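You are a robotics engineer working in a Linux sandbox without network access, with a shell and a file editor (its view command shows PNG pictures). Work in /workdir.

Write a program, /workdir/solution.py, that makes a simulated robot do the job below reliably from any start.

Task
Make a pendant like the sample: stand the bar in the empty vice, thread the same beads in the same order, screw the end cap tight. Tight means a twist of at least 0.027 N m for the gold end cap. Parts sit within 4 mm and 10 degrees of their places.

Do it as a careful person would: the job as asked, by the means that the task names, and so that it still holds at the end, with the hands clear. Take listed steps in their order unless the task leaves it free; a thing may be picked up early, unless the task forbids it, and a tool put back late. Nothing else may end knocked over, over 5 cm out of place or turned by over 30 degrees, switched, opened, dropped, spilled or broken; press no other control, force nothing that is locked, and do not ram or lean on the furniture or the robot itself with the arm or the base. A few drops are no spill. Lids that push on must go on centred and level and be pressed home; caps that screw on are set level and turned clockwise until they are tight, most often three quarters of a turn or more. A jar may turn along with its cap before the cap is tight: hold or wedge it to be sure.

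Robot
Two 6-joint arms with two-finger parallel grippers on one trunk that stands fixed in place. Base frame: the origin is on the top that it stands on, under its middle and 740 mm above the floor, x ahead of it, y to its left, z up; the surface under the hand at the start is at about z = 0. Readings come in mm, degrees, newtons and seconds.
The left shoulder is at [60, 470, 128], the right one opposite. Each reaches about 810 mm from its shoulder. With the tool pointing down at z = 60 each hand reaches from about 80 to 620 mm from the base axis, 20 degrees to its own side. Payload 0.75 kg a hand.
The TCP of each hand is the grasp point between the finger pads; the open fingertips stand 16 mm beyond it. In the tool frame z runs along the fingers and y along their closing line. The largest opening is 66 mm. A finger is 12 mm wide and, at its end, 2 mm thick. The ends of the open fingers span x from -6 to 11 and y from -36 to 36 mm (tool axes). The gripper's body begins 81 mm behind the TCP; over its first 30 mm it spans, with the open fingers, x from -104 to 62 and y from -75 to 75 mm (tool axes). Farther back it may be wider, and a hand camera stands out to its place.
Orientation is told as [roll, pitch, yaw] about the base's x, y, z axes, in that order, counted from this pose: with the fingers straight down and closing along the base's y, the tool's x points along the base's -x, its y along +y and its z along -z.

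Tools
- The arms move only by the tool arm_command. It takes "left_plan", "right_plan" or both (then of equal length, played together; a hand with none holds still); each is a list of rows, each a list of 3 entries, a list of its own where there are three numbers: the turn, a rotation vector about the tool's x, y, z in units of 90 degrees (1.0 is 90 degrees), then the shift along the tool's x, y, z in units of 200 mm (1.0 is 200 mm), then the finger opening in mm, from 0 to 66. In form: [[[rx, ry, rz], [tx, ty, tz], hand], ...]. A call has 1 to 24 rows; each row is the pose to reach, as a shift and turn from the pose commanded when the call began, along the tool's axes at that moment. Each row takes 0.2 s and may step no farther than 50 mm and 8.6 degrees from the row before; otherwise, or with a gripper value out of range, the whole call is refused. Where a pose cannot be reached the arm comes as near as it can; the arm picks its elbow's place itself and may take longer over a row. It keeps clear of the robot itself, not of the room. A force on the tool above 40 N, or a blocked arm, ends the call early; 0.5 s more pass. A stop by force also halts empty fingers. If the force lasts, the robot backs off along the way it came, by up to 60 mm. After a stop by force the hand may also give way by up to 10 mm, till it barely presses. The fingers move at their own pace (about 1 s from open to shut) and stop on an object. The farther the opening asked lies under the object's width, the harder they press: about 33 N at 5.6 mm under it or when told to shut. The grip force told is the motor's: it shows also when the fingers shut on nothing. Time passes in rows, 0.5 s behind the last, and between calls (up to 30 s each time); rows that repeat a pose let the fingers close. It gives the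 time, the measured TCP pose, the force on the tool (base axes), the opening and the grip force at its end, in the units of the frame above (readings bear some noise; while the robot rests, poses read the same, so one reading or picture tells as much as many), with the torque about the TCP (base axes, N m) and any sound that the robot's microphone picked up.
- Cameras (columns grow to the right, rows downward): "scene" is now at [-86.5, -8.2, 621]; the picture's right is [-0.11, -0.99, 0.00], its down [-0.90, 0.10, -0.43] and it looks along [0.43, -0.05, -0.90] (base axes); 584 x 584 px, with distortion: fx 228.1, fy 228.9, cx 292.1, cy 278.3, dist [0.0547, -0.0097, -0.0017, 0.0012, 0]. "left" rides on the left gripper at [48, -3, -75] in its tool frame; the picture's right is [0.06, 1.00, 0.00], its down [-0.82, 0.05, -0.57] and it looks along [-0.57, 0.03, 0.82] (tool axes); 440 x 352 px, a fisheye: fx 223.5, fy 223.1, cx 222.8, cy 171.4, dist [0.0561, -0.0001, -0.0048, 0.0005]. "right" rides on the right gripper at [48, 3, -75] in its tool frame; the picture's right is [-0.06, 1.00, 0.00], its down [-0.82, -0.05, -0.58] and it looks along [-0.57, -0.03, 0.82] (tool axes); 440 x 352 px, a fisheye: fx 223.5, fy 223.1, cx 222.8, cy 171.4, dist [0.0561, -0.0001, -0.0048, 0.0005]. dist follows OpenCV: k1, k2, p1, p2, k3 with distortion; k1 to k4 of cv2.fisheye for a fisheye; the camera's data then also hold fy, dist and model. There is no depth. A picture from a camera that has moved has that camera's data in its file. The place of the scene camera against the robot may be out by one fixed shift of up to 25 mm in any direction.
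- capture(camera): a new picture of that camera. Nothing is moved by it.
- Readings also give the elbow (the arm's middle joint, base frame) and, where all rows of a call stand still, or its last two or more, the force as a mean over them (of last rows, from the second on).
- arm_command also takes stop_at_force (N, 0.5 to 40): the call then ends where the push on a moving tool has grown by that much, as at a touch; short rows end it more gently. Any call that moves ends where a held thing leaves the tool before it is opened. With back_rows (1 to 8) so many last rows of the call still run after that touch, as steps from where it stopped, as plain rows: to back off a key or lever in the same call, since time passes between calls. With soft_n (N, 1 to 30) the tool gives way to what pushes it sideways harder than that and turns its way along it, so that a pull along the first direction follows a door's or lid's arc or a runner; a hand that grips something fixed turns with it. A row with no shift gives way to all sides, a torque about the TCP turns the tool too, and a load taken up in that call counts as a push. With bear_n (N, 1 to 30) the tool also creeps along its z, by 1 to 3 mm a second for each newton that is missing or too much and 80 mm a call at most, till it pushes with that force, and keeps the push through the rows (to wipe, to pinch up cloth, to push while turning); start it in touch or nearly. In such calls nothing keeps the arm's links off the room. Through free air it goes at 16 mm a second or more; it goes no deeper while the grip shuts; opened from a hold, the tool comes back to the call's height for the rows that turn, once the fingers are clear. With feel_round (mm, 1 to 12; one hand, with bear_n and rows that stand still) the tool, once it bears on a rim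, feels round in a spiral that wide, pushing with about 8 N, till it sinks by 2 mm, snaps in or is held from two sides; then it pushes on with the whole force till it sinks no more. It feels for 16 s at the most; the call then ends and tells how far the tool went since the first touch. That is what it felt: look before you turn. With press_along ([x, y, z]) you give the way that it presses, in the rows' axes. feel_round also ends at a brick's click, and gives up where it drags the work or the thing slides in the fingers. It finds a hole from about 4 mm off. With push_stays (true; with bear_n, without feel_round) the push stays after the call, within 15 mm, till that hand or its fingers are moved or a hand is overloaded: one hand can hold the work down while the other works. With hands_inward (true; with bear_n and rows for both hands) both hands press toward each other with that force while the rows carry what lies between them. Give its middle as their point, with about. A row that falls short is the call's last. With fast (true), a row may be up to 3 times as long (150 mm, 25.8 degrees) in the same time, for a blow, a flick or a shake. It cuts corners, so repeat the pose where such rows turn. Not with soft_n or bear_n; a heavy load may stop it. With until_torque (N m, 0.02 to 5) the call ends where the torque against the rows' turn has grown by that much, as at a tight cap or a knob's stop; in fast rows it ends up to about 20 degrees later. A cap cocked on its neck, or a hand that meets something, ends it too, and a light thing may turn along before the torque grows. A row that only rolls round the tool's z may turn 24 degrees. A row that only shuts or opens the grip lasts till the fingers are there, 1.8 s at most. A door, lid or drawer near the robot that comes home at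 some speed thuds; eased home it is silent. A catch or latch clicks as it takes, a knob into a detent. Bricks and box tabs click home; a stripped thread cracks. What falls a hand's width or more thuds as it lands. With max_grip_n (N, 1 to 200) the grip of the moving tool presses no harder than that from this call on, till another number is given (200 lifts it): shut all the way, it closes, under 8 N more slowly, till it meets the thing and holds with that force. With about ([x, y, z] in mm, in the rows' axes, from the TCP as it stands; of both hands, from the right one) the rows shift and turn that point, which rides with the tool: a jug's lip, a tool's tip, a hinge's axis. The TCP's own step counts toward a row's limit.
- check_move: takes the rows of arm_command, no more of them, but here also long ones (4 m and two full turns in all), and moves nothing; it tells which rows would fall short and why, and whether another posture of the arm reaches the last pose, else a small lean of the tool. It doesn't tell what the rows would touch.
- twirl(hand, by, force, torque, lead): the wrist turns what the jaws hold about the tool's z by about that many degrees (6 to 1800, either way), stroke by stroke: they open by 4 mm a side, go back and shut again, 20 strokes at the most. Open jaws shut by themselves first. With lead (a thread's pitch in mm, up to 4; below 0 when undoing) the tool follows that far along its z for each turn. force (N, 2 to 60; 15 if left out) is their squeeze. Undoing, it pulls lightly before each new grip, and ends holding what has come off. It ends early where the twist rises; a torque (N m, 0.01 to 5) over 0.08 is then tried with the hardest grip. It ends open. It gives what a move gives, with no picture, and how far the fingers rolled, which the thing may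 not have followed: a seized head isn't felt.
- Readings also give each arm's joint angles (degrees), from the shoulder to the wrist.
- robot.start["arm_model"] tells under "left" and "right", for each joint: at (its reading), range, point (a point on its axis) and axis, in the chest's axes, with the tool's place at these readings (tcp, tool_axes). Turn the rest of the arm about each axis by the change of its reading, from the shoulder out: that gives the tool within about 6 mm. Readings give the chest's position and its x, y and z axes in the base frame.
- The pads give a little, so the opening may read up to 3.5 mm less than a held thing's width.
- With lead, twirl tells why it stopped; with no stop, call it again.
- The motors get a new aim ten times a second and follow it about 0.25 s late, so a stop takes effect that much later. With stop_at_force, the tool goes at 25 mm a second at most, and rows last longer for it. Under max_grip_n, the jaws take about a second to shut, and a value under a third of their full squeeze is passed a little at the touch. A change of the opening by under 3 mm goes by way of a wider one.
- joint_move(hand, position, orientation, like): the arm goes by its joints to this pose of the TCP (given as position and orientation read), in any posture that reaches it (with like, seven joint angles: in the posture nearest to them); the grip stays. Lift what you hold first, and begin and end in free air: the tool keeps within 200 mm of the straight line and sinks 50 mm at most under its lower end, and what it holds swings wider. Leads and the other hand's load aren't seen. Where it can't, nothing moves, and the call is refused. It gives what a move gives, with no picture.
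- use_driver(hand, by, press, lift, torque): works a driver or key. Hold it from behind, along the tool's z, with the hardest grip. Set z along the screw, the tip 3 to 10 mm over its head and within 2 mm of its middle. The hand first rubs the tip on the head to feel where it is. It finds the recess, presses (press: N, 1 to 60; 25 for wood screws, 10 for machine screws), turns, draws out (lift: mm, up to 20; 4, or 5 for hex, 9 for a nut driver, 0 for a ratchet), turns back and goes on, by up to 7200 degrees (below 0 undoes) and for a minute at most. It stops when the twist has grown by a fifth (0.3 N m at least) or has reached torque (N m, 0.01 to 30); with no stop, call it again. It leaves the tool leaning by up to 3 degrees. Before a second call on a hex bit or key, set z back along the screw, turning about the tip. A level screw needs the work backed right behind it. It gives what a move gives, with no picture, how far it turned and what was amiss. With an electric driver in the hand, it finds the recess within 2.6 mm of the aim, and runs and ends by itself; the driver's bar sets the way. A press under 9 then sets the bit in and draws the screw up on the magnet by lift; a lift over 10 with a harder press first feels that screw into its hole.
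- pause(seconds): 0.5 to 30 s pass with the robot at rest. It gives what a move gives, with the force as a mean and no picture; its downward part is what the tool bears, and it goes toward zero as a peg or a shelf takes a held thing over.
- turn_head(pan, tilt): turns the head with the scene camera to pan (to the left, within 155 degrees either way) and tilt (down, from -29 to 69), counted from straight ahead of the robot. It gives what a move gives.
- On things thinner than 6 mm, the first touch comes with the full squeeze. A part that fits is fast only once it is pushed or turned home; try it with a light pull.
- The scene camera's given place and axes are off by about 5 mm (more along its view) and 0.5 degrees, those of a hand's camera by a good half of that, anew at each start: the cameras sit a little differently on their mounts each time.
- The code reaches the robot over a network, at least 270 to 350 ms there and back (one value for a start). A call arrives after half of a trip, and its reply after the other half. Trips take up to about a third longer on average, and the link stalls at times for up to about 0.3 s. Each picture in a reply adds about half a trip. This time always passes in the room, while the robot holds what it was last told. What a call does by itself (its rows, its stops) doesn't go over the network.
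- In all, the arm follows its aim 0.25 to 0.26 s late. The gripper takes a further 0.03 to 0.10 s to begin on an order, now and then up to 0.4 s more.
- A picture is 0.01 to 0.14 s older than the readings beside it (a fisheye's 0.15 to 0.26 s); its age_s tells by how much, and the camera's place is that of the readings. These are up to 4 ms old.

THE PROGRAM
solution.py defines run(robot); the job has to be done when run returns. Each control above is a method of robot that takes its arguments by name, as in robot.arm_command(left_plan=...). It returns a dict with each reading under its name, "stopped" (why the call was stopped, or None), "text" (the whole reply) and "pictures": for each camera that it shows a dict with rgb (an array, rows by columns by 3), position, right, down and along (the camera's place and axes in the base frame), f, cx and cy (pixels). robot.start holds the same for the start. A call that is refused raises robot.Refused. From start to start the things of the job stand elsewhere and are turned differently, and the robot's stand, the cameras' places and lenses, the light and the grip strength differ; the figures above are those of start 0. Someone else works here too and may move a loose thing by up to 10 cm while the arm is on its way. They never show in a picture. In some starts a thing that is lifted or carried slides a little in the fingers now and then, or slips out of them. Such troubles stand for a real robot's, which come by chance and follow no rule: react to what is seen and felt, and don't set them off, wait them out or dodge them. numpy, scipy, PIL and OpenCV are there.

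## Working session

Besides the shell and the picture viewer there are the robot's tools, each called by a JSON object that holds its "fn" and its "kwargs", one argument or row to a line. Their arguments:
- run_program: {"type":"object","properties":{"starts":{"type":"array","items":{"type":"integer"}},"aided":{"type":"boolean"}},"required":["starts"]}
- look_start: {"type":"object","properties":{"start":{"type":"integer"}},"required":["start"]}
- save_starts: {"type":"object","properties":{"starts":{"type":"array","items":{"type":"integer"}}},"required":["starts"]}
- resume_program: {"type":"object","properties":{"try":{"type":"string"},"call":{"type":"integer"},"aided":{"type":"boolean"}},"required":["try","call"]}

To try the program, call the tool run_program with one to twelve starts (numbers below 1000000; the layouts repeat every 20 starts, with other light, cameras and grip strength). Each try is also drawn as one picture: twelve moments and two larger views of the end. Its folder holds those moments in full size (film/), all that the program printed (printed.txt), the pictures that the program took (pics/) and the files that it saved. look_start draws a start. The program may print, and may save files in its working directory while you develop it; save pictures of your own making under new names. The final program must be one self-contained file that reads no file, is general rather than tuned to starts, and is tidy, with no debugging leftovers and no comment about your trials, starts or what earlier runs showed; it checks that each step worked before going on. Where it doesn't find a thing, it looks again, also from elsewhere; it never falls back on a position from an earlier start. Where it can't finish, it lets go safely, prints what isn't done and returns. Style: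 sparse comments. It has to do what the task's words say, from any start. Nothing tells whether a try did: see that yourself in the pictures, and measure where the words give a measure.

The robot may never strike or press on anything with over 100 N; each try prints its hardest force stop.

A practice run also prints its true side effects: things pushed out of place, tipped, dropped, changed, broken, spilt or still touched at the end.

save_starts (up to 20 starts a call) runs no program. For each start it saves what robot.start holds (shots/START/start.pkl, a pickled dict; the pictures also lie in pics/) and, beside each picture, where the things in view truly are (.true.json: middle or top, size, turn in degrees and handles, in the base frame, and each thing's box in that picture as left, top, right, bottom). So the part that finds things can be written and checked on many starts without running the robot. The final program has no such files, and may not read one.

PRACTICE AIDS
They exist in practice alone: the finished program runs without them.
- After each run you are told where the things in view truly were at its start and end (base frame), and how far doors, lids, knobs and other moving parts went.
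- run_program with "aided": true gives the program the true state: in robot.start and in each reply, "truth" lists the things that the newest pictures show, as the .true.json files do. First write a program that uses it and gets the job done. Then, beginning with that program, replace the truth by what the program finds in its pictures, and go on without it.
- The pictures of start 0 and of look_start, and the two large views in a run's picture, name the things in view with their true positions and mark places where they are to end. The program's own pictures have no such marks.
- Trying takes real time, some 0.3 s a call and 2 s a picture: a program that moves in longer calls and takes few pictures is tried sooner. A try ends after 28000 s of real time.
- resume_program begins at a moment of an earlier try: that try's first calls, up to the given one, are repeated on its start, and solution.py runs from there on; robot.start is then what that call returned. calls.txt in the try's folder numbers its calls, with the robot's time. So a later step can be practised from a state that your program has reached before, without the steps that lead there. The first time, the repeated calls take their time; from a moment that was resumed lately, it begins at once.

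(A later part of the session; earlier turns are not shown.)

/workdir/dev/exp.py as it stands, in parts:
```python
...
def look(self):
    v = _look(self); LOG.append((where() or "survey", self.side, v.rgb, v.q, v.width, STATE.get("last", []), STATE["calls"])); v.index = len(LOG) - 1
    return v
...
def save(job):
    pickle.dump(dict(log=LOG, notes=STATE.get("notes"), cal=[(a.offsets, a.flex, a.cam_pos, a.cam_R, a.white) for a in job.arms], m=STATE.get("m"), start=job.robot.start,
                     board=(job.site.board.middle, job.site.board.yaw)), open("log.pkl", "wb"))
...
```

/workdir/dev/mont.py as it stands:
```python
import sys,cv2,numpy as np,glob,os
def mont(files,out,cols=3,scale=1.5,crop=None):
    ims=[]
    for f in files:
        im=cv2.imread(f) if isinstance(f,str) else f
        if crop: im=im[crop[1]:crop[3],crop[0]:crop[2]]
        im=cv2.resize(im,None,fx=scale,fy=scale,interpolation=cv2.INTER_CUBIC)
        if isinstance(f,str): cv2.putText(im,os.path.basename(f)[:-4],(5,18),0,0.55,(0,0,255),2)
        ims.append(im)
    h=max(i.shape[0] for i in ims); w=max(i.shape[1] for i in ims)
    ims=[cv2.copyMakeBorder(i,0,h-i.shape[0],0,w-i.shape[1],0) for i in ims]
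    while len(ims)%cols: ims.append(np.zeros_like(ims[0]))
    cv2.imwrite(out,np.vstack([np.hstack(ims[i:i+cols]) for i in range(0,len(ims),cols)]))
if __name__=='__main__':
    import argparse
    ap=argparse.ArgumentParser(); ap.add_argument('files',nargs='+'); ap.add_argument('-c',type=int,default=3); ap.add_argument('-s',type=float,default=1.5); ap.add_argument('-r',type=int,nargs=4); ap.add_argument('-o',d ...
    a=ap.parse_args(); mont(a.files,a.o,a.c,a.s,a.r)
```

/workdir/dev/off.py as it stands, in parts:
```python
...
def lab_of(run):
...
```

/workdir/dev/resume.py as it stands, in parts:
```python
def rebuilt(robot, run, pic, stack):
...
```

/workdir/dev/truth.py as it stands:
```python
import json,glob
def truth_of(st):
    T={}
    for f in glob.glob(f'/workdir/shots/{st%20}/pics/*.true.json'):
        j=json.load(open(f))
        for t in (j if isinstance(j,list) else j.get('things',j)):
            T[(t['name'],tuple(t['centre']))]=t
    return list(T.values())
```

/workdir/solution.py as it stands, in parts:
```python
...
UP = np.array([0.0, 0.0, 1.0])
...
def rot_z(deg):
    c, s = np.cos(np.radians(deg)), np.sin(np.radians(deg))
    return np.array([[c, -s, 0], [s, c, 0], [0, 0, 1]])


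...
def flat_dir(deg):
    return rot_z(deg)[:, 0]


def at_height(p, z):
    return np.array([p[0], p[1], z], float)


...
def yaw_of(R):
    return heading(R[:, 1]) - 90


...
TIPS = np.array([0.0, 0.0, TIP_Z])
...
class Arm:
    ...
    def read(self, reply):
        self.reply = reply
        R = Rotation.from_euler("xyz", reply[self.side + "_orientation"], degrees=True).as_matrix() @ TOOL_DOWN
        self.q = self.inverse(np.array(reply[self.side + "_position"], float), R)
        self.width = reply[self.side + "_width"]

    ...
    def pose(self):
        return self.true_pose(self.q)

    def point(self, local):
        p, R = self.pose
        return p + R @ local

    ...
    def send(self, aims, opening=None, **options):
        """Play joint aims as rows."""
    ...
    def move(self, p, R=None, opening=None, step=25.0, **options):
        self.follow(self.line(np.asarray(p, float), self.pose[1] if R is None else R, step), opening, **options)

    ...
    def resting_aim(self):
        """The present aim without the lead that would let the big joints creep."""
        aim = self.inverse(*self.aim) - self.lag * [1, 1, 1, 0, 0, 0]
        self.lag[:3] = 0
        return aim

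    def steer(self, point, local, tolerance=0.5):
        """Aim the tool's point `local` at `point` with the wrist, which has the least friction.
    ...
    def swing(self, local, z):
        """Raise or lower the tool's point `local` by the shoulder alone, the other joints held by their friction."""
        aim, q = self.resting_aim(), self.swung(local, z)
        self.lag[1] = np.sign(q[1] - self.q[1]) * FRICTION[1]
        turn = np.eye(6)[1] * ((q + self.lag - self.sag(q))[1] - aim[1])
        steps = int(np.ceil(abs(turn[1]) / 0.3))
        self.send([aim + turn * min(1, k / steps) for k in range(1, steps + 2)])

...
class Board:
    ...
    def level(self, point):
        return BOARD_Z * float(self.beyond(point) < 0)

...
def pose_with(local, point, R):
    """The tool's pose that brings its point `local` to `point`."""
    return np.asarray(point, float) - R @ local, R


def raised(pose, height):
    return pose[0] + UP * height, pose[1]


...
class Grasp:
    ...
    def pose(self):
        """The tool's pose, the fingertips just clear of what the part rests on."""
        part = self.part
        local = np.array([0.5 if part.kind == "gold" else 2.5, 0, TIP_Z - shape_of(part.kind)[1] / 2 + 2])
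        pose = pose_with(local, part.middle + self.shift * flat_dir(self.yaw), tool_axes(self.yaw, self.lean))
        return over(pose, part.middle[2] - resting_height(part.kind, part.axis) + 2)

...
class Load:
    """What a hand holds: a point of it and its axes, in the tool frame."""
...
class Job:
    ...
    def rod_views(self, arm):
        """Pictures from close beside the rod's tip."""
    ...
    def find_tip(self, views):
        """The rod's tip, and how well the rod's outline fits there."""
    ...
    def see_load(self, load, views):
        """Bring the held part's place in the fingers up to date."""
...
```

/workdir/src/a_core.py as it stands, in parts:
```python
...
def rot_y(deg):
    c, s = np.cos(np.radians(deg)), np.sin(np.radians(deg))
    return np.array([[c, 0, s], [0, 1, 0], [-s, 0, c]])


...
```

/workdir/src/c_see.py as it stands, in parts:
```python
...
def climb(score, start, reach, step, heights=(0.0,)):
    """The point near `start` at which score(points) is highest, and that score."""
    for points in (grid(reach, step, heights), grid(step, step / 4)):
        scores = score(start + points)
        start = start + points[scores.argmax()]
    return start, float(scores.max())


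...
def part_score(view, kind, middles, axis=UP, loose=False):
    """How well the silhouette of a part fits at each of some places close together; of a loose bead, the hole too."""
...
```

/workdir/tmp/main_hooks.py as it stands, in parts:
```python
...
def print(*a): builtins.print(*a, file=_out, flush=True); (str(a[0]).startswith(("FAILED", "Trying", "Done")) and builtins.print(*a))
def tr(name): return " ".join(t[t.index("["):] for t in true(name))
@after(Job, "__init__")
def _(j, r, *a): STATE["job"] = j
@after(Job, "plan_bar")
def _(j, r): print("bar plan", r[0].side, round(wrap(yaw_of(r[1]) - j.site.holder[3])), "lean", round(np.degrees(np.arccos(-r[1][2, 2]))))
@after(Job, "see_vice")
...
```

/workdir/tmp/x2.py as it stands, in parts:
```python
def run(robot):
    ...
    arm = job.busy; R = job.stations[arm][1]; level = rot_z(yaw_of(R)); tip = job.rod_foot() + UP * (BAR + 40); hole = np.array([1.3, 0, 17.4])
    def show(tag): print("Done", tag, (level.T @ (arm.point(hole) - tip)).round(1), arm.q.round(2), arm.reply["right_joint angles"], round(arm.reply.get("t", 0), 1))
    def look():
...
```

```bash
cd /workdir; cat tmp/x1.py | head -40; cat > tmp/x3.py <<'E'

def run(robot):
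    job, D = rebuilt(robot, "035_start76", 51, ["silver"])
    arm = job.busy
    n = [n for n in D["notes"] if n["what"] == "load" and n["pic"] == 51][0]
    load = Load(arm, "teal", np.zeros(3), np.eye(3), arm.pose); load.point, load.axes = n["point"], n["axes"]
    job.load = load
    R = job.stations[arm][1]; axes, level = R @ load.axes, rot_z(yaw_of(R)); foot = -UP * 5.5
    try:
      for off in ((2.5, 0), (-2.5, 0), (0, 2.5), (0, 0), (0, 0)):
        views = job.rod_views(arm); job.see_load(load, views); tip = job.find_tip(views)[0]
        hole, target = load.point + load.axes @ foot, tip + level[:, :2] @ off
        print("off", off, "rod", tip - job.site.vice[:3], "load", load.point, tr("pendant"), tr("teal"))
        arm.move(*load.pose(target + UP * 14, axes, foot), step=7, hold=0)
        arm.move(*load.pose(target + UP * 7, axes, foot), step=3)
        def rep(what): print("   ", what, level.T @ (arm.point(hole) - tip), arm.q, np.array(arm.reply["right_wrist_force"]))
        rep("moved"); arm.steer(target, hole, 0.35); rep("steer")
        arm.swing(hole, tip[2] + 3); rep("3")
        arm.steer(target, hole, 0.35); rep("steer")
        for d in (-1.5, 0, 1.5, 3, 4.5):
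            arm.swing(hole, tip[2] - d); rep(-d)
        arm.look(); print(tr("pendant"), tr("teal"))
        arm.swing(hole, tip[2] + 10); rep("up")
    finally: save(job)
E
cat src/*.py dev/exp.py tmp/main_hooks.py dev/resume.py tmp/x3.py > solution.py
```

```text
def run(robot):
    job, D = rebuilt(robot, "032_start42", 69, ["silver", "teal"])
    try:
        arm = job.busy; n = [n for n in D["notes"] if n["what"] == "load" and n["pic"] == 72][0]
        load = Load(arm, "purple", np.zeros(3), np.eye(3), (np.zeros(3), np.eye(3))); load.point, load.axes = n["point"], n["axes"]; job.load = load
        R = job.stations[arm][1]; axes, level = R @ load.axes, rot_z(yaw_of(R)); foot = -UP * 5.5
        for off in ((0, 0), (0, 0), (1.5, -1.8), (1.0, -1.0), (0, 0), (1.5, -1.8)):
            views = job.rod_views(arm); job.see_load(load, views); tip = job.find_tip(views)[0]
            hole, target = load.point + load.axes @ foot, tip + level[:, :2] @ off
            def show(tag, look=False):
                if look: arm.look(); note("x", tip=tip, point=load.point.copy(), axes=load.axes, vice=job.site.vice.copy())
                print("Done", tag, (level.T @ (arm.point(hole) - tip)).round(1), *([len(LOG), tr("purple"), tr("pendant")] if look else []))
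            arm.move(*load.pose(target + UP * 14, axes, foot), step=7, hold=0)
            arm.move(*load.pose(target + UP * 7, axes, foot), step=3)
            arm.steer(target, hole, 0.35)
            arm.swing(hole, tip[2] + 3); arm.steer(target, hole, 0.35); show(f"{off} hover", True)
            for depth in (2, 4.5, 7, 10): arm.swing(hole, tip[2] - depth); show(f"   {depth}", depth == 10)
            arm.move(*raised(arm.pose, 14), step=3)
    finally: save(job)
```

{"fn": "resume_program", "kwargs": {
  "try": "035_start76",
  "call": 241,
  "aided": true
}}

```text
start 76: the program ran to its end; ended at 725 s after 130 calls; force stops 1, the hardest at 44 N; side effects: pendant bead1 is still touched; picture: runs/036_start76/film.png
truly, at the start (base frame, mm): bead vice middle [97.0, -336.0, 18.0], turned -109.0 degrees; pendant bar middle [198.0, -43.0, 57.0], turned -180.0 degrees; silver spacer bead middle [361.0, -97.0, 4.0], turned -64.0 degrees; teal drum bead middle [324.0, -209.0, 6.0], turned -154.0 degrees; purple drum bead middle [381.0, -244.0, 6.0], turned 133.0 degrees; orange drum bead middle [303.0, -142.0, 6.0], turned 144.0 degrees; blue drum bead middle [13.0, -150.0, 6.0], turned -106.0 degrees; silver spacer bead middle [286.0, 117.0, 4.0], turned -63.0 degrees; gold end cap middle [223.0, 158.0, 6.0], turned -9.0 degrees; pink drum bead middle [159.0, -276.0, 18.0], turned 90.0 degrees; green drum bead middle [111.0, -232.0, 18.0], turned 90.0 degrees
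truly, at the end (base frame, mm): bead vice middle [132.0, -342.0, 12.0], turned -109.0 degrees; pendant bar middle [132.0, -342.0, 54.0], turned -109.0 degrees; silver spacer bead middle [132.0, -342.0, 34.0], turned -51.0 degrees; teal drum bead middle [134.0, -338.0, 111.0], turned -144.0 degrees; purple drum bead middle [381.0, -244.0, 6.0], turned 133.0 degrees; orange drum bead middle [303.0, -142.0, 6.0], turned 144.0 degrees; blue drum bead middle [13.0, -150.0, 6.0], turned -106.0 degrees; silver spacer bead middle [330.0, 48.0, 4.0], turned -64.0 degrees; gold end cap middle [223.0, 158.0, 6.0], turned -9.0 degrees; pink drum bead middle [159.0, -276.0, 18.0], turned 90.0 degrees; green drum bead middle [111.0, -232.0, 18.0], turned 90.0 degrees; beading board middle [158.0, -116.0, 13.0], turned 90.0 degrees; sample pendant middle [118.0, 19.0, 64.0], turned 90.0 degrees
```

```bash
cd /workdir; cat runs/036_start76/out.txt
```

```text
stations {'right': (0, 60)}
off (2.5, 0) rod [ 0.38  0.11 73.  ] load [ 3.58  0.2  10.31] [ 131 -341   54] y-109 t0 [ 125 -307   73] y-142 t1
    moved [3.06 0.09 7.26] [ 61.02 -26.03 132.33  -0.14  73.01   2.56] [ 1.4 -0.7  4. ]
    steer [4.06 0.14 7.52] [ 61.06 -26.17 132.35  -0.16  72.73   2.61] [ 1.7  2.9 -0.9]
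    3 [3.95 0.14 2.29] [ 60.95 -24.25 132.37  -0.08  72.48   2.67] [-0.7 -0.6  1.7]
    steer [3.18 0.19 2.42] [ 60.96 -24.26 132.36  -0.07  72.7    2.68] [ 1.1  2.2 -0.9]
    1.5 [3.56 0.19 1.24] [ 61.08 -23.88 132.39  -0.16  72.5    2.83] [-1.7 -3.4  4.3]
    0 [3.07 0.21 1.09] [ 61.07 -23.53 132.24  -0.14  72.8    2.7 ] [-1.5 -3.9  8.6]
    -1.5 [4.21 0.24 0.33] [ 61.04 -22.83 132.01  -0.12  72.73   2.68] [-1.9 -4.5 12.3]
    -3 [ 4.16  0.21 -1.19] [ 60.99 -22.08 131.91  -0.09  72.78   2.62] [-0.7 -2.6 12.4]
    -4.5 [ 3.16  0.15 -3.94] [ 61.04 -20.98 131.89  -0.13  72.9    2.67] [-2.2 -4.3 10.5]
[ 130 -343   53] y-109 t2 [ 133 -337   98] y-145 t26
    up [ 4.73 -0.    9.78] [ 61.03 -26.53 132.09  -0.18  72.95   2.68] [ 1.5  3.3 -0.7]
off (-2.5, 0) rod [ 0.16  0.01 73.  ] load [ 3.88  0.3  10.31] [ 131 -342   54] y-109 t0 [ 126 -308   73] y-144 t22
    moved [-2.78 -0.32  8.72] [ 60.99 -27.91 133.01  -0.15  73.8    2.53] [ 1.  -0.1  4.3]
    steer [-1.13 -0.1   7.89] [ 61.08 -27.63 133.03  -0.17  73.31   2.62] [ 1.7  2.5 -1. ]
    3 [-1.03  0.23  1.88] [ 61.23 -25.49 133.13  -0.18  72.86   2.78] [-1.6 -3.   0.4]
    steer [-2.03  0.13  2.9 ] [ 61.19 -25.72 133.06  -0.18  73.27   2.74] [ 0.3  1.7 -1.6]
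    1.5 [-2.01  0.1   2.14] [ 61.15 -25.28 132.99  -0.16  73.3    2.7 ] [-1.  -3.5  3.7]
    0 [-0.62 -0.07  1.88] [ 61.05 -24.55 132.65  -0.14  73.31   2.59] [-1.2 -4.1  7.1]
    -1.5 [-1.41  0.23 -2.06] [ 61.22 -23.21 132.76  -0.18  73.17   2.77] [ 2.4 -0.8  4.2]
    -3 [-0.77  0.14 -3.06] [ 61.19 -22.97 132.82  -0.18  72.86   2.74] [-2.1 -3.7  8.8]
    -4.5 [-1.05  0.13 -3.04] [ 61.17 -22.86 132.76  -0.17  73.01   2.72] [-0.5 -0.4  7.6]
[ 130 -342   53] y-109 t1 [ 131 -341   97] y-145 t25
    up [ 0.27  0.02 10.22] [ 61.16 -28.09 132.8   -0.2   73.3    2.82] [0.  1.3 0.6]
off (0, 2.5) rod [-0.18 -0.38 73.  ] load [ 3.88  0.3  10.31] [ 130 -342   54] y-109 t0 [ 125 -307   73] y-144 t21
    moved [0.41 3.2  7.2 ] [ 62.35 -26.84 132.78  -0.16  73.28   3.89] [-2.7  0.8  3.1]
    steer [1.25 2.52 7.57] [ 61.95 -26.95 132.76  -0.07  73.1    3.37] [ 1.4  0.1 -0.8]
    3 [1.01 3.07 2.75] [ 62.29 -25.07 132.75  -0.17  72.93   3.84] [ 0.9 -2.9 -0.2]
    steer [0.93 1.75 3.04] [ 62.25 -25.2  132.76  -0.49  72.97   3.59] [ 1.8  0.3 -0.3]
    1.5 [0.32 1.35 2.1 ] [ 62.2  -24.81 132.75  -0.56  73.09   3.66] [ 1.7 -1.5  2.4]
    0 [0.79 1.68 0.95] [ 62.28 -24.14 132.63  -0.53  73.05   3.54] [-2.8 -3.3  6.5]
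    -1.5 [ 1.1   1.68 -2.23] [ 62.2  -22.88 132.6   -0.48  72.81   3.44] [-0.4 -1.   2.6]
    -3 [ 0.24  1.7  -2.97] [ 62.31 -22.55 132.59  -0.54  73.     3.66] [ 1.1 -4.6  5.7]
    -4.5 [ 0.63  1.73 -3.14] [ 62.29 -22.26 132.47  -0.53  73.03   3.64] [-1.6 -3.2 10. ]
[ 130 -342   53] y-109 t1 [ 130 -339   97] y-145 t26
    up [ 2.99  1.76 10.08] [ 62.29 -27.42 132.5   -0.54  73.05   3.74] [1.7 3.8 1.3]
off (0, 0) rod [-1.85 -0.24 73.5 ] load [ 3.78  0.3  10.31] [ 130 -342   54] y-109 t1 [ 126 -307   73] y-144 t21
    moved [1.49 0.44 5.78] [ 61.85 -26.8  132.93  -0.16  72.97   3.49] [1.3 0.8 3.4]
    steer [ 1.84 -1.02  7.52] [ 61.76 -27.29 132.84  -0.5   73.08   3.5 ] [ 3.3  0.9 -1.2]
    3 [ 0.42 -0.72  2.44] [ 61.86 -25.41 132.89  -0.48  73.15   3.7 ] [-0.8 -2.3 -1.2]
    steer [ 0.38 -0.42  3.13] [ 61.98 -25.56 132.83  -0.49  73.26   3.82] [ 3.6  1.8 -0.1]
    1.5 [-0.41 -0.59  0.85] [ 61.96 -24.55 132.78  -0.52  73.41   3.91] [ 1.1 -3.6 -2. ]
    0 [ 0.47 -0.41 -0.73] [ 62.   -24.03 132.81  -0.5   73.05   3.85] [ 0.  -0.8  1.7]
    -1.5 [-0.82 -0.55 -2.13] [ 61.9  -23.48 132.83  -0.45  73.29   3.73] [-2.6 -0.7 -0.4]
    -3 [-0.97 -0.36 -3.07] [ 62.06 -22.97 132.75  -0.52  73.35   3.9 ] [-3.5 -2.5  3.3]
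    -4.5 [-0.65 -0.52 -3.27] [ 62.   -22.87 132.74  -0.52  73.27   3.85] [-1.6 -3.6  7.6]
[ 129 -342   53] y-109 t1 [ 129 -341   97] y-145 t25
    up [ 1.91 -1.02 11.33] [ 61.69 -28.46 132.68  -0.45  73.4    3.21] [ 1.2  2.4 -0.4]
off (0, 0) rod [-0.67 -0.27 73.  ] load [ 3.78  0.3  10.31] [ 130 -342   54] y-109 t0 [ 126 -305   75] y-144 t21
    moved [ 0.51 -0.73  6.14] [ 60.86 -26.74 132.94  -0.03  73.1    2.36] [ 2.6 -0.4  3.6]
    steer [ 0.23 -0.32  6.72] [ 61.03 -27.04 132.98  -0.05  73.16   3.04] [ 0.  -4.  -3.3]
    3 [-0.37  0.35  3.08] [ 61.32 -25.52 132.93  -0.07  73.19   3.24] [-0.7 -1.9  0.9]
    steer [0.53 0.12 3.44] [ 61.25 -25.6  132.89  -0.09  73.01   2.98] [ 0.   1.9 -1.7]
    1.5 [1.   0.02 1.71] [ 61.17 -24.8  132.82  -0.06  72.88   2.79] [-0.5  0.7  1.6]
    0 [ 0.57  0.12 -0.89] [ 61.29 -23.86 132.86  -0.11  72.81   2.92] [-0.8 -1.2  0.6]
    -1.5 [ 0.48  0.12 -1.76] [ 61.27 -23.53 132.86  -0.1   72.78   2.9 ] [-0.1 -1.7 -0.7]
    -3 [ 0.4   0.04 -3.2 ] [ 61.21 -22.96 132.85  -0.08  72.72   2.83] [-2.1 -3.6  3.8]
    -4.5 [ 0.82  0.12 -3.25] [ 61.21 -22.49 132.61  -0.06  72.88   2.82] [-4.  -3.4  7.8]
[ 130 -342   53] y-109 t1 [ 131 -340   97] y-145 t25
    up [ 3.32  0.15 10.77] [ 61.28 -27.85 132.59  -0.12  72.96   2.81] [ 0.   2.7 -1. ]
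```

```bash
cd /workdir; cat > tmp/x3.py <<'E'

def run(robot):
    job, D = rebuilt(robot, "035_start76", 51, ["silver"])
    arm = job.busy
    R = job.stations[arm][1]; level = rot_z(yaw_of(R))
    try:
      arm.move(*raised(arm.pose, 20), step=5)
      for r in (146, 185, 230, 320):
        target = at_height(arm.shoulder + r * flat_dir(35), 97)
        arm.move(*pose_with(TIPS, at_height(target, 140), R), step=10)
        arm.move(*pose_with(TIPS, target + UP * 7, R), step=5)
        def rep(what): print("   ", what, level.T @ (arm.point(TIPS) - target), arm.q, np.array(arm.reply["right_wrist_force"]), arm.reply["right_joint angles"])
        print("r", r); rep("moved")
        for k in range(4): arm.read(robot.pause(seconds=0.5)); rep("pause")
        for k in range(3): arm.send([arm.resting_aim()]); rep("rest")
        for d in (3, 1.5, 0, -1.5, -3, -4.5):
            arm.swing(TIPS, target[2] + d); rep(d)
        arm.move(*raised(arm.pose, 45), step=10)
    finally: save(job)
E
cat src/*.py dev/exp.py tmp/main_hooks.py dev/resume.py tmp/x3.py > solution.py
```

```text
(no output)
```

{"fn": "resume_program", "kwargs": {
  "try": "035_start76",
  "call": 241,
  "aided": true
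}}

```text
start 76: the program ran to its end; ended at 629 s after 67 calls; force stops 0; side effects: pendant bead1 is still touched; picture: runs/037_start76/film.png
truly, at the start (base frame, mm): bead vice middle [97.0, -336.0, 18.0], turned -109.0 degrees; pendant bar middle [198.0, -43.0, 57.0], turned -180.0 degrees; silver spacer bead middle [361.0, -97.0, 4.0], turned -64.0 degrees; teal drum bead middle [324.0, -209.0, 6.0], turned -154.0 degrees; purple drum bead middle [381.0, -244.0, 6.0], turned 133.0 degrees; orange drum bead middle [303.0, -142.0, 6.0], turned 144.0 degrees; blue drum bead middle [13.0, -150.0, 6.0], turned -106.0 degrees; silver spacer bead middle [286.0, 117.0, 4.0], turned -63.0 degrees; gold end cap middle [223.0, 158.0, 6.0], turned -9.0 degrees; pink drum bead middle [159.0, -276.0, 18.0], turned 90.0 degrees; green drum bead middle [111.0, -232.0, 18.0], turned 90.0 degrees
truly, at the end (base frame, mm): bead vice middle [132.0, -342.0, 12.0], turned -109.0 degrees; pendant bar middle [133.0, -341.0, 54.0], turned -109.0 degrees; silver spacer bead middle [133.0, -341.0, 34.0], turned -51.0 degrees; teal drum bead middle [321.0, -290.0, 142.0], turned -142.0 degrees; purple drum bead middle [381.0, -244.0, 6.0], turned 133.0 degrees; orange drum bead middle [303.0, -142.0, 6.0], turned 144.0 degrees; blue drum bead middle [13.0, -150.0, 6.0], turned -106.0 degrees; gold end cap middle [223.0, 158.0, 6.0], turned -9.0 degrees; pink drum bead middle [159.0, -276.0, 18.0], turned 90.0 degrees; green drum bead middle [111.0, -232.0, 18.0], turned 90.0 degrees; beading board middle [158.0, -116.0, 13.0], turned 90.0 degrees; sample pendant middle [118.0, 19.0, 64.0], turned 90.0 degrees
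```

```bash
cd /workdir; cat runs/037_start76/out.txt
```

```text
stations {'right': (0, 60)}
r 146
    moved [0.2  0.24 7.1 ] [ 35.2  -28.04 133.13  -0.23  74.16 -23.24] [-0.2  1.8  3.6] [35.2, -39.3, 0.0, 144.4, -0.2, 74.2, -23.3]
    pause [0.01 0.37 6.9 ] [ 35.21 -28.08 133.19  -0.23  74.14 -23.22] [-0.6  2.3  4.1] [35.2, -39.3, 0.0, 144.4, -0.2, 74.2, -23.3]
    pause [-0.16  0.4   6.71] [ 35.26 -28.02 133.2   -0.27  74.17 -23.17] [-0.7  2.4  3.2] [35.2, -39.3, 0.0, 144.4, -0.2, 74.2, -23.3]
    pause [-0.07  0.48  6.61] [ 35.16 -27.97 133.19  -0.18  74.16 -23.29] [-0.1  0.9  3.6] [35.2, -39.2, 0.0, 144.5, -0.2, 74.2, -23.3]
    pause [-0.2   0.52  6.41] [ 35.15 -27.99 133.24  -0.18  74.13 -23.3 ] [-0.7  1.3  2.8] [35.2, -39.2, 0.0, 144.5, -0.2, 74.2, -23.3]
    rest [-0.6  -0.16  6.31] [ 34.84 -28.   133.27  -0.17  74.11 -23.61] [ 0.1  2.3 -3. ] [34.9, -39.3, 0.0, 144.5, -0.2, 74.2, -23.6]
    rest [-0.55 -0.28  6.51] [ 34.94 -28.03 133.24  -0.27  74.13 -23.48] [ 0.2  1.6 -3.2] [34.9, -39.3, 0.0, 144.5, -0.2, 74.2, -23.6]
    rest [-0.5  -0.37  6.61] [ 34.92 -28.02 133.22  -0.27  74.14 -23.51] [ 0.6  2.2 -2. ] [34.9, -39.3, 0.0, 144.5, -0.2, 74.2, -23.6]
    3 [-0.19 -0.56  1.57] [ 34.78 -26.11 133.25  -0.18  73.76 -23.37] [-2.7 -3.1 -1.4] [34.8, -37.4, 0.0, 144.5, -0.2, 73.9, -23.4]
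    1.5 [-0.53 -0.05  0.7 ] [ 35.1  -25.61 133.17  -0.32  73.94 -22.9 ] [-1.9 -2.  -1.8] [35.0, -36.9, 0.0, 144.4, -0.3, 74.0, -23.1]
    0 [-1.37 -0.19 -0.76] [ 34.8  -24.93 133.12  -0.24  74.1  -23.41] [-1.4 -2.8 -1.9] [34.8, -36.2, 0.0, 144.4, -0.2, 74.1, -23.5]
    -1.5 [-1.23 -0.98 -1.85] [ 34.73 -24.47 133.1   -0.37  73.94 -23.45] [-1.5 -0.6  0.7] [34.8, -35.8, 0.0, 144.4, -0.4, 74.0, -23.5]
    -3 [-0.94 -0.29 -4.21] [ 34.95 -23.65 133.15  -0.32  73.75 -23.22] [-0.2 -2.8  0.9] [35.0, -35.0, 0.0, 144.4, -0.3, 73.8, -23.2]
    -4.5 [-1.34  0.07 -5.28] [ 34.97 -23.27 133.17  -0.29  73.78 -23.2 ] [-0.8 -0.8  0.1] [35.0, -34.5, 0.0, 144.4, -0.3, 73.9, -23.2]
r 185
    moved [0.37 0.18 6.81] [ 35.   -18.85 127.86  -0.1   70.19 -23.17] [ 1.5 -0.5  4.2] [35.0, -30.1, 0.0, 139.1, -0.1, 70.3, -23.2]
    pause [0.15 0.3  6.51] [ 35.05 -18.8  127.89  -0.14  70.21 -23.1 ] [ 2.  -1.   3.8] [35.0, -30.1, 0.0, 139.1, -0.1, 70.3, -23.2]
    pause [-0.04  0.43  6.31] [ 35.06 -18.84 127.95  -0.14  70.18 -23.09] [ 1.8 -1.8  3.1] [35.0, -30.1, 0.0, 139.1, -0.1, 70.3, -23.2]
    pause [-0.24  0.33  6.31] [ 35.05 -18.79 127.92  -0.18  70.25 -23.18] [ 0.6 -1.3  2.4] [35.1, -30.1, 0.0, 139.2, -0.1, 70.3, -23.2]
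    pause [-0.33  0.53  6.22] [ 34.99 -18.79 127.94  -0.08  70.27 -23.28] [ 1.  -0.5  2.6] [35.1, -30.1, 0.0, 139.2, -0.1, 70.3, -23.2]
    rest [-0.87  0.81  6.22] [ 35.05 -18.85 127.98  -0.12  70.39 -23.21] [-0.3  0.9 -4.2] [35.1, -30.1, 0.0, 139.2, -0.1, 70.5, -23.2]
    rest [-0.42  0.92  6.72] [ 35.04 -18.96 127.95  -0.04  70.34 -23.24] [ 0.4  2.8 -2.3] [35.1, -30.2, 0.0, 139.2, 0.0, 70.4, -23.2]
    rest [-0.25  0.89  6.81] [ 35.01 -19.01 127.96   0.    70.29 -23.29] [ 0.4  3.4 -1.7] [35.1, -30.3, 0.0, 139.2, 0.0, 70.4, -23.2]
    3 [-0.28  0.72  2.66] [ 35.04 -17.68 127.93  -0.07  70.15 -23.24] [-3.1 -1.5  0.2] [35.0, -28.9, 0.0, 139.2, -0.1, 70.2, -23.3]
    1.5 [-0.88  0.53  1.39] [ 34.97 -17.14 127.84  -0.13  70.34 -23.29] [-3.9 -0.4 -1. ] [35.0, -28.4, 0.0, 139.1, -0.1, 70.4, -23.3]
    0 [-0.9   0.67 -0.59] [ 34.88 -16.58 127.88  -0.01  70.23 -23.61] [-4.1 -2.8 -1.6] [34.9, -27.8, 0.0, 139.1, -0.1, 70.3, -23.6]
    -1.5 [-1.08  0.9  -1.37] [ 34.85 -16.27 127.84   0.05  70.32 -23.76] [-3.7 -0.9 -0.5] [34.9, -27.5, 0.0, 139.1, 0.0, 70.3, -23.7]
    -3 [-2.11  1.43 -2.83] [ 34.86 -15.75 127.8    0.05  70.59 -23.63] [-3.7 -1.6 -1.6] [34.9, -27.0, 0.0, 139.1, 0.0, 70.6, -23.6]
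    -4.5 [-1.48  0.58 -5.12] [ 34.86 -15.11 127.83  -0.08  70.19 -23.69] [-2.1 -0.8  0.1] [34.9, -26.4, 0.0, 139.0, -0.1, 70.3, -23.7]
r 230
    moved [ 0.92 -0.94  7.54] [ 34.88  -9.18 120.53  -0.19  67.81 -23.65] [1.1 0.1 5. ] [34.9, -20.4, 0.0, 131.8, -0.2, 67.9, -23.6]
    pause [ 0.71 -0.82  7.25] [ 34.92  -9.14 120.55  -0.23  67.83 -23.59] [1.3 0.1 3.1] [34.9, -20.4, 0.0, 131.8, -0.2, 67.9, -23.6]
    pause [ 0.52 -0.66  7.05] [ 34.85  -9.14 120.59  -0.13  67.83 -23.7 ] [ 0.1 -0.3  3.6] [34.9, -20.4, 0.0, 131.8, -0.2, 67.9, -23.6]
    pause [ 0.49 -0.66  6.76] [ 34.88  -9.05 120.58  -0.18  67.85 -23.65] [-0.5  0.3  2.1] [34.9, -20.4, 0.0, 131.9, -0.2, 67.9, -23.6]
    pause [ 0.36 -0.62  6.66] [ 34.88  -9.07 120.62  -0.18  67.83 -23.66] [ 0.7 -0.5  2.6] [34.9, -20.4, 0.0, 131.9, -0.2, 67.9, -23.6]
    rest [ 1.72 -0.63  6.53] [ 34.95  -9.12 120.68  -0.11  67.41 -23.6 ] [ 2.8  3.5 -0.5] [34.9, -20.4, 0.0, 131.9, -0.1, 67.5, -23.7]
    rest [ 1.77 -0.68  6.54] [ 34.86  -9.07 120.65  -0.    67.44 -23.73] [ 2.3  3.2 -1.1] [34.9, -20.4, 0.0, 131.9, 0.0, 67.5, -23.8]
    rest [ 1.8  -0.68  6.53] [ 34.83  -9.14 120.7    0.04  67.36 -23.79] [ 2.   3.2 -0.5] [34.9, -20.4, 0.0, 131.9, 0.0, 67.4, -23.8]
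    3 [ 1.24 -1.04  2.86] [ 34.82  -8.29 120.75  -0.11  67.28 -23.54] [0.2 0.  2.9] [34.9, -19.5, 0.0, 131.9, -0.1, 67.4, -23.6]
    1.5 [ 0.12 -0.11  1.6 ] [ 34.87  -7.96 120.74  -0.07  67.62 -23.5 ] [-1.6 -1.7  0.8] [34.9, -19.2, 0.0, 132.0, -0.1, 67.7, -23.6]
    0 [-0.53  0.26 -0.27] [ 34.82  -7.5  120.75   0.01  67.74 -23.58] [-2.6 -1.6  0.5] [34.9, -18.7, 0.0, 132.0, 0.0, 67.8, -23.6]
    -1.5 [-0.8   0.53 -2.84] [ 34.82  -6.84 120.73   0.04  67.76 -23.69] [-4.1 -1.9 -1.4] [34.9, -18.1, 0.0, 131.9, 0.0, 67.8, -23.6]
    -3 [ 0.32  0.23 -3.85] [ 34.84  -6.59 120.73   0.08  67.43 -23.79] [-1.9 -0.4  0. ] [34.9, -17.8, 0.0, 131.9, 0.1, 67.5, -23.8]
    -4.5 [-0.89  0.56 -4.42] [ 34.85  -6.48 120.76   0.01  67.69 -23.74] [-2.8 -1.2  0.6] [34.9, -17.7, 0.0, 131.9, 0.0, 67.8, -23.8]
r 320
    moved [0.07 0.69 6.75] [ 35.1    7.43 104.24  -0.21  67.27 -23.52] [0.8 1.2 3.8] [35.1, -3.8, 0.0, 115.4, -0.2, 67.4, -23.6]
    pause [-0.12  0.84  6.45] [ 35.05   7.43 104.3   -0.11  67.25 -23.61] [1.4 1.3 4.2] [35.1, -3.8, 0.0, 115.5, -0.2, 67.4, -23.6]
    pause [-0.28  0.88  6.26] [ 35.07   7.48 104.28  -0.15  67.3  -23.57] [0.5 0.3 2.8] [35.1, -3.8, 0.0, 115.5, -0.2, 67.3, -23.6]
    pause [-0.46  0.78  6.26] [ 35.04   7.46 104.31  -0.15  67.3  -23.6 ] [-0.1  0.9  3.3] [35.1, -3.8, 0.0, 115.5, -0.2, 67.3, -23.6]
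    pause [-0.59  0.81  6.06] [ 35.04   7.45 104.36  -0.15  67.26 -23.6 ] [ 0.2 -0.4  3. ] [35.1, -3.7, 0.0, 115.6, -0.2, 67.3, -23.6]
    rest [-1.26  1.72  5.58] [ 35.03   7.57 104.32   0.02  67.57 -23.68] [-4.3 -1.9 -3.6] [35.1, -3.6, 0.0, 115.5, -0.1, 67.7, -23.6]
    rest [-1.08  1.6   5.88] [ 35.02   7.59 104.24   0.02  67.64 -23.68] [-4.3 -1.3 -2.2] [35.0, -3.6, 0.0, 115.5, 0.0, 67.7, -23.6]
    rest [-0.86  1.44  6.07] [ 35.05   7.53 104.26  -0.04  67.54 -23.64] [-3.  -1.4 -3.2] [35.0, -3.7, 0.0, 115.4, 0.0, 67.6, -23.6]
    3 [0.38 0.62 2.77] [ 35.     8.19 104.18  -0.02  67.18 -23.69] [-4.7 -2.  -0.4] [35.0, -3.0, 0.0, 115.4, 0.0, 67.3, -23.7]
    1.5 [0.35 0.17 1.37] [ 34.98   8.44 104.18  -0.11  67.11 -23.78] [-1.1 -1.9  2.4] [35.0, -2.8, 0.0, 115.4, -0.2, 67.2, -23.7]
    0 [-0.45  0.94 -0.99] [ 35.02   8.89 104.16  -0.07  67.36 -23.65] [-5.  -2.2 -1.5] [35.0, -2.3, 0.0, 115.4, -0.1, 67.4, -23.7]
    -1.5 [ 0.43  0.89 -1.6 ] [ 34.99   9.05 104.1    0.07  67.21 -23.73] [-3.1 -1.3  1.5] [35.0, -2.2, 0.0, 115.4, 0.0, 67.2, -23.7]
    -3 [ 0.38  0.98 -1.8 ] [ 35.     9.05 104.14   0.07  67.17 -23.72] [-1.8  0.7  2.2] [35.0, -2.2, 0.0, 115.4, 0.0, 67.2, -23.8]
    -4.5 [-1.38  1.5  -4.75] [ 34.95   9.62 104.1    0.07  67.62 -23.87] [-5.6 -2.  -0.8] [35.0, -1.6, 0.0, 115.4, 0.0, 67.6, -23.9]
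```

```bash
cd /workdir; cat src/c_see.py; cat dev/off.py
```

```text
# ---------------------------------------------------------------- seeing

BOARD_SIZE = np.array([380.0, 160.0])
BOARD_Z = 12.0
BOARD_RIM = 2.8
AREA = np.array([[-60.0, -480.0], [600.0, 480.0]])
# Radius and height of each kind of small part.
DRUM, SPACER, CAP = (7.0, 11.0), (5.5, 8.0), (6.0, 13.0)
HOLE = 2.1
# Hue and least saturation of each colour; what is paler is silver.
HUES = {"orange": (19, 0.33), "gold": (42, 0.32), "green": (117, 0.15), "teal": (182, 0.17), "blue": (232, 0.2),
        "purple": (265, 0.17), "pink": (335, 0.1)}
# Hue and saturation on a bead's side, where light from the table falls.
SIDE_HUES = {"orange": (21, 0.78), "gold": (40, 0.78), "green": (102, 0.4), "teal": (164, 0.42), "blue": (242, 0.35),
             "purple": (297, 0.33), "pink": (357, 0.27), "silver": (45, 0.05)}
FINGER_SOLIDS = [[(8.6, 0, 16), (8.6, 2, 16), (-1.1, 0, 16), (-1.1, 2, 16), (18.4, 27, -35), (18.4, 5, -35),
                  (-20, 27, -35), (-20, 5, -35)],
                 [(18.4, 27, -35), (18.4, 5, -35), (-20, 27, -35), (-20, 5, -35), (32, 28, -58), (32, 5, -58),
                  (-31, 28, -62), (-31, 6, -62)]]


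def shape_of(kind):
    return {"silver": SPACER, "gold": CAP}.get(kind, DRUM)


def resting_height(kind, axis):
    """How high a part's middle is over what it rests on."""
    radius, height = shape_of(kind)
    return height / 2 * abs(axis[2]) + radius * norm(axis[:2])


def to_lab(rgb):
    return cv2.cvtColor(np.ascontiguousarray(rgb, np.float32) / 255, cv2.COLOR_RGB2LAB)


def free_pixels(view):
    """The part of a picture that neither the fingers nor the lens's rim cover."""
    if not hasattr(view, "free"):
        h, w = view.rgb.shape[:2]
        view.free = np.ones((h, w), np.uint8)
        if view.fisheye:
            p, R = view.tool
            t = np.linspace(0, 1, 7)[:, None, None, None]
            for side in (-1, 1):
                for solid in FINGER_SOLIDS:
                    corners = (np.array(solid, float) + [0, view.width / 2, 0]) * [1, side, 1]
                    dense = (corners[:, None] * t + corners[None] * (1 - t)).reshape(-1, 3)
                    hull = cv2.convexHull(view.project(p + dense @ R.T).round().astype(np.int32))
                    cv2.fillConvexPoly(view.free, hull, 0)
            v, u = np.indices((h, w))
            view.free[(np.hypot(u - view.middle[0], v - view.middle[1]) > 245) | (v > h - 40)] = 0
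        view.free = view.free.astype(np.float32)
    return view.free


class Plan:
    """A picture redrawn from straight above, on a level plane."""

    def __init__(self, view, z, low=AREA[0], high=AREA[1], cell=1.0):
        self.low, self.cell, self.z = np.array(low, float), cell, z
        x, y = np.meshgrid(np.arange(low[0], high[0], cell), np.arange(low[1], high[1], cell), indexing="ij")
        self.points = np.stack([x, y, np.full_like(x, z)], -1).astype(np.float32)
        uv = view.project(self.points).astype(np.float32)
        self.rgb = cv2.remap(view.rgb, uv, None, cv2.INTER_LINEAR, borderMode=cv2.BORDER_REPLICATE)
        ray = unit(self.points - view.pos.astype(np.float32))
        self.slant = np.degrees(np.arccos(np.clip(-ray[..., 2], -1, 1)))
        self.valid = (cv2.remap(free_pixels(view), uv, None, cv2.INTER_LINEAR) > 0.99) & (ray @ view.R[:, 2] > 0.2)

    def place(self, row, col):
        return np.r_[self.low + self.cell * np.array([row, col]), self.z]


def peaks(score, least, spacing):
    top = ndimage.maximum_filter(score, spacing)
    rows, cols = np.nonzero((score == top) & (score > least))
    order = np.argsort(-score[rows, cols])
    return list(zip(rows[order], cols[order]))


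def colour_name(rgb):
    hue, saturation, _ = cv2.cvtColor(np.float32(rgb / (np.max(rgb) + 1e-6))[None, None], cv2.COLOR_RGB2HSV)[0, 0]
    name = min(HUES, key=lambda n: abs(wrap(HUES[n][0] - hue)))
    return name if saturation > HUES[name][1] else "silver"


def side_colours(rgb):
    """For each of some colours, the number of the nearest entry in SIDE_HUES."""
    hue, saturation, _ = cv2.cvtColor(np.float32(rgb / 255)[None], cv2.COLOR_RGB2HSV)[0].T
    known = np.array([s * np.exp(1j * np.radians(h)) for h, s in SIDE_HUES.values()])
    return np.abs((saturation * np.exp(1j * np.radians(hue)))[:, None] - known).argmin(1)


def small_things(view, around=None, span=150.0):
    """Bead-sized spots that differ from all that lies around them: (pixel, colour, contrast)."""
    middle = view.pos[:2] if around is None else np.asarray(around)[:2]
    span = 1.2 * view.pos[2] if around is None else span
    low, high = np.maximum(middle - span, AREA[0]), np.minimum(middle + span, AREA[1])
    if (high - low).min() < 40:
        return []
    plan = Plan(view, BOARD_Z, low, high)
    lab = to_lab(plan.rgb)
    light = lab[..., 0]
    detail = np.sqrt(cv2.GaussianBlur((light - cv2.GaussianBlur(light, (0, 0), 2.5)) ** 2, (0, 0), 2.5))
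    feature = np.dstack([cv2.GaussianBlur(lab, (0, 0), 2.5) * np.float32([0.7, 1, 1]), 4 * detail])
    h, w = light.shape
    padded = cv2.copyMakeBorder(feature, 20, 20, 20, 20, cv2.BORDER_REPLICATE)
    score = np.full((h, w), np.inf, np.float32)
    for angle in np.radians(np.arange(0, 360, 15)):
        i, j = 20 + int(round(15 * np.cos(angle))), 20 + int(round(15 * np.sin(angle)))
        score = np.minimum(score, ((padded[i:i + h, j:j + w] - feature) ** 2).sum(2))
    clear = cv2.erode(plan.valid.astype(np.uint8), np.ones((19, 19), np.uint8)) > 0
    score = cv2.GaussianBlur(np.sqrt(score), (0, 0), 2) * (clear & (plan.slant < 52))
    found = []
    for row, col in peaks(score, 6.0, 17):
        if not clear[max(row - 1, 0):row + 2, max(col - 1, 0):col + 2].all():
            continue
        patch = plan.rgb[max(row - 4, 0):row + 5, max(col - 4, 0):col + 5].reshape(-1, 3)
        found.append((view.project(plan.place(row, col)), np.median(patch, axis=0), float(score[row, col])))
    return found


def circle(axis):
    """Unit vectors all round an axis."""
    a, t = unit(np.cross(axis, [0.6, 0.7, 0.4])), np.radians(np.arange(0, 360, 10))[:, None]
    return a * np.cos(t) + np.cross(axis, a) * np.sin(t)


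def silhouette(view, points, count):
    """Evenly spaced pixels and outward normals on the outline of a convex body."""
    hull = cv2.convexHull(np.float32(view.project(points)))[:, 0]
    hull = np.r_[hull, hull[:1]]
    way = np.r_[0, np.cumsum(norm(np.diff(hull, axis=0)))]
    uv = np.stack([np.interp(np.arange(count) / count * way[-1], way, side) for side in hull.T], -1)
    along = unit(np.roll(uv, -1, axis=0) - np.roll(uv, 1, axis=0))
    return uv, np.c_[along[:, 1], -along[:, 0]]


def part_outline(view, middle, kind, axis=UP):
    radius, height = shape_of(kind)
    rings = {"silver": [(0, 0.88), (0.1, 0.95), (0.9, 0.95), (1, 0.88)],
             "gold": [(0, 0.97), (0.6, 1), (0.8, 0.87), (0.93, 0.55), (1, 0.1)]}.get(
        kind, [(0, 0.84), (0.2, 0.95), (0.5, 1), (0.8, 0.95), (1, 0.84)])
    return silhouette(view, np.concatenate([middle + axis * (h - 0.5) * height + circle(axis) * r * radius for h, r in rings]), 40)


def centre_part(view, guess, kind):
    """Pixel of a standing part's middle, from its silhouette, and how well the silhouette fits."""
    uv, normal = part_outline(view, guess, kind)
    middle = view.project(guess)
    image = cv2.GaussianBlur(to_lab(view.rgb), (0, 0), 0.6) * np.float32([0.6, 1, 1])
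    reach = 2.0 + 2.0 * view.px_per_mm(guess)

    def outline(x):
        moved = middle + (uv - middle) * (1 + x[2] / 100) + x[:2]
        return moved, normal, view.inside(moved, 2) & (sample(free_pixels(view), moved + 2 * normal) > 0.5)

    x, share = fit_outline(image, outline, [0, 0, 0], (reach, 0.6 * reach, 2.0), np.array([8, 8, 1.5]), faint=1.5)
    return middle + x[:2], share * outline(x)[2].mean()


def slopes(view, uv):
    """Products of the picture's gradients (xx, xy, yy) at some pixels; zero on the fingers."""
    if not hasattr(view, "slopes"):
        lab = cv2.GaussianBlur(to_lab(view.rgb), (0, 0), 0.5)
        gx, gy = cv2.Scharr(lab, -1, 1, 0) / 64, cv2.Scharr(lab, -1, 0, 1) / 64
        hidden = cv2.erode(free_pixels(view), np.ones((3, 3)), borderValue=0)[..., None]
        view.slopes = np.dstack([(gx * gx).sum(2), (gx * gy).sum(2), (gy * gy).sum(2)]) * hidden
    return np.moveaxis(sample(view.slopes, uv), -1, 0)


def edge_score(view, uv, normal):
    """How clearly the picture has an edge across each normal, whatever its sign."""
    xx, xy, yy = slopes(view, uv)
    across = np.maximum(xx * normal[..., 0] ** 2 + 2 * xy * normal[..., 0] * normal[..., 1] + yy * normal[..., 1] ** 2, 0)
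    return np.log((1 + across) / (1 + 2 * np.maximum(xx + yy - across, 0) + 0.02 * across))


def rim_score(view, uv, outward):
    """How much busier the picture is on an outline than just outside it; this suits glittering metal."""
    on, outside = (np.sqrt(slopes(view, at)[::2].sum(0)) for at in (uv, uv + 2.2 * outward))
    return np.log((1 + on) / (1 + outside))


def grid(reach, step, heights=(0.0,)):
    x, y = (np.arange(-round(r / s), round(r / s) + 1) * s for r, s in np.broadcast(reach * np.ones(2), step))
    return np.stack(np.meshgrid(x, y, heights, indexing="ij"), -1).reshape(-1, 3)


def climb(score, start, reach, step, heights=(0.0,)):
    """The point near `start` at which score(points) is highest, and that score."""
    for points in (grid(reach, step, heights), grid(step, step / 4)):
        scores = score(start + points)
        start = start + points[scores.argmax()]
    return start, float(scores.max())


def top_colour(views, part):
    """The name of the colour that most of a part's visible face has."""
    colours = []
    for view in views:
        uv, _ = part_outline(view, part.middle, part.kind, part.axis)
        uv = uv.mean(0) + (uv - uv.mean(0)) * np.array([0.3, 0.5, 0.7])[:, None, None]
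        seen = sample(free_pixels(view), uv) > 0.9
        colours += list(sample(view.rgb.astype(np.float32), uv)[seen] / view.arm.white)
    return colour_name(np.median(colours, axis=0)) if colours else None


def part_score(view, kind, middles, axis=UP, loose=False):
    """How well the silhouette of a part fits at each of some places close together; of a loose bead, the hole too."""
    middle = middles.mean(0)
    scale = (norm(middle - view.pos) / norm(middles - view.pos))[:, None, None]

    def placed(uv):
        return view.project(middles)[:, None] + (uv - view.project(middle)) * scale

    uv, normal = part_outline(view, middle, kind, axis)
    score = edge_score(view, placed(uv), normal).mean(1)
    facing = unit(view.pos - middle) @ axis
    if loose and kind != "gold" and abs(facing) > 0.3:
        uv, normal = silhouette(view, middle + np.sign(facing) * axis * shape_of(kind)[1] / 2 + HOLE * circle(axis), 16)
        score += 0.4 * np.maximum(edge_score(view, placed(uv), normal).mean(1), 0)
    return score


def find_part(views, kind, guess, reach, axis=UP, heights=(0.0,), loose=False):
    """The middle of a part near the guess, and how well it fits there."""
    return climb(lambda middles: np.mean([part_score(view, kind, middles, axis, loose) for view in views], 0),
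                 guess, reach, 0.5, heights)
import sys,pickle,glob,numpy as np,cv2
sys.path.insert(0,'/workdir/dev')
np.set_printoptions(precision=2,suppress=True,linewidth=200)
for f in sorted(glob.glob('/workdir/src/*.py')): exec(compile(open(f).read(),f,'exec'))
from mont import mont
class FakeRobot:
    def __init__(s,start): s.start=start
def arms_of(st):
    r=FakeRobot(pickle.load(open(f'/workdir/shots/{st}/start.pkl','rb'))); return {s:Arm(r,s) for s in ('left','right')},r
from truth import truth_of
def survey_of(st):
    d=glob.glob(f'/workdir/runs/'+('009' if st<10 else '010')+f'_start{st}')[0]
    start,log,last=pickle.load(open(d+'/log.pkl','rb'))
    r=FakeRobot(start); arms={s:Arm(r,s) for s in ('left','right')}
    views=[]; T={}
    for side,reply,pic,truth in log:
        a=arms[side]; a.read(reply); v=View(pic); v.arm,v.q,v.width=a,a.q.copy(),a.width; views.append(a.place_view(v))
        for t in truth: T[(t['name'],tuple(t['centre']))]=t
    return arms,views,list(T.values())
def lab_of(run):
    D=pickle.load(open(f'/workdir/runs/{run}/log.pkl','rb'))
    r=FakeRobot(D['start']); arms={s:Arm(r,s) for s in ('left','right')}
    for a,c in zip(arms.values(),D['cal']): a.offsets,a.flex,a.cam_pos,a.cam_R,a.white=c
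    views=[]
    for tag,side,rgb,q,w,truth,qs in D['log']:
        v=View(D['start']['pictures'][side]); v.rgb=rgb; v.arm,v.q,v.width,v.tag,v.truth=arms[side],q,w,tag,truth
        views.append(arms[side].place_view(v))
    def conv(c):
        z=(c[0]+1j*c[1])*D['m'][0]+D['m'][1]; return np.array([z.real,z.imag,c[2]])
    return arms,views,conv
def overlay(v,uvs,centre,half=50,s=4,cols=((0,0,255),(0,255,0),(255,0,0),(0,255,255),(255,0,255)),text=None):
    c=np.round(centre).astype(int); pad=cv2.copyMakeBorder(np.ascontiguousarray(v.rgb[...,::-1]),300,300,300,300,0)
    c=np.clip(c,-200,600)
    im=cv2.resize(pad[c[1]+300-half:c[1]+300+half,c[0]+300-half:c[0]+300+half],None,fx=s,fy=s,interpolation=cv2.INTER_CUBIC)
    for uv,col in zip(uvs,cols*5):
        for p in np.reshape(uv,(-1,2)):
            if np.isfinite(p).all(): cv2.circle(im,tuple(np.round((p-c+half+.5)*s-.5).astype(int).tolist()),1,col,-1)
    if text: cv2.putText(im,text,(3,14),0,.45,(0,0,255),1,cv2.LINE_AA)
    return im
def true_job(st):
    T=pickle.load(open('/workdir/tmp/truths.pkl','rb'))[st]; r=FakeRobot(pickle.load(open(f'/workdir/shots/{st}/start.pkl','rb'))); j=Job(r); s=j.site
    get=lambda n:[t for t in T if t['name'].startswith(n)][0]
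    b=get('beading'); s.board=Board(at_height(b['centre'],BOARD_Z),b['yaw'])
    v=get('bead vice'); s.vice=np.r_[v['centre'][:2],s.board.level(np.array(v['centre']))+VICE_TOP,v['yaw'],0,0]
    if v['tilt']>3:
        c=np.array(v['centre'],float); s.vice[:3]=at_height(c+s.board.outward(c)*(VICE_RADIUS+6-s.board.beyond(c)),VICE_TOP)
    h=get('pendant bar'); s.holder=np.r_[h['centre'][:2],HOLDER_TOP,h['yaw']]
    s.sample=at_height(get('sample')['centre'],BOARD_Z+VICE_TOP)
    s.parts=[Part(t['name'].split()[0],np.array(t['centre'],float),100) for t in T if t['name'].endswith(('bead','cap'))]
    return j
```

```bash
cd /workdir; cat > tmp/t_sw.py <<'E'
import sys; exec(open('dev/off.py').read())
for run in sys.argv[1:]:
    arms,views,conv=lab_of(run); D=pickle.load(open(f'runs/{run}/log.pkl','rb'))
    for n in D['notes']:
        if n['what']!='load': continue
        vs=views[n['pic']-3:n['pic']]; kind=n['kind']; out=[]
        for sw in range(-30,31,10):
            ax=rot_y(sw)@n['axes'][:,2]
            def score(points): return np.mean([part_score(v,kind,v.tool[0]+points@v.tool[1].T,v.tool[1]@ax,loose=True) for v in vs],axis=0)
            p,f=climb(lambda P: score(P)-0.1*P[:,1]**2,n['point']*[1,0,1],4,0.4); out.append(f)
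        w=vs[1].tool[0]+vs[1].tool[1]@n['point']
        t=[t for t in vs[1].truth if t['name'].startswith(kind) and t['centre'][2]>50]
        print(run,n['pic'],kind.ljust(7),np.array(out),'best',(np.argmax(out)-3)*10,'gain %.2f'%(max(out)-out[3]),'true',[x['tilt'] for x in t])
E
python tmp/t_sw.py 036_start76 035_start76 035_start62 035_start71 035_start74
```

```text
Traceback (most recent call last):
  File "/workdir/tmp/t_sw.py", line 3, in <module>
    arms,views,conv=lab_of(run); D=pickle.load(open(f'runs/{run}/log.pkl','rb'))
                    ~~~~~~^^^^^
  File "<string>", line 22, in lab_of
  File "/workdir/src/b_arm.py", line 38, in __init__
    first = View(robot.start["pictures"][side])
                 ~~~~~~~~~~~~~~~~~~~~~~~^^^^^^
KeyError: 'left'
```

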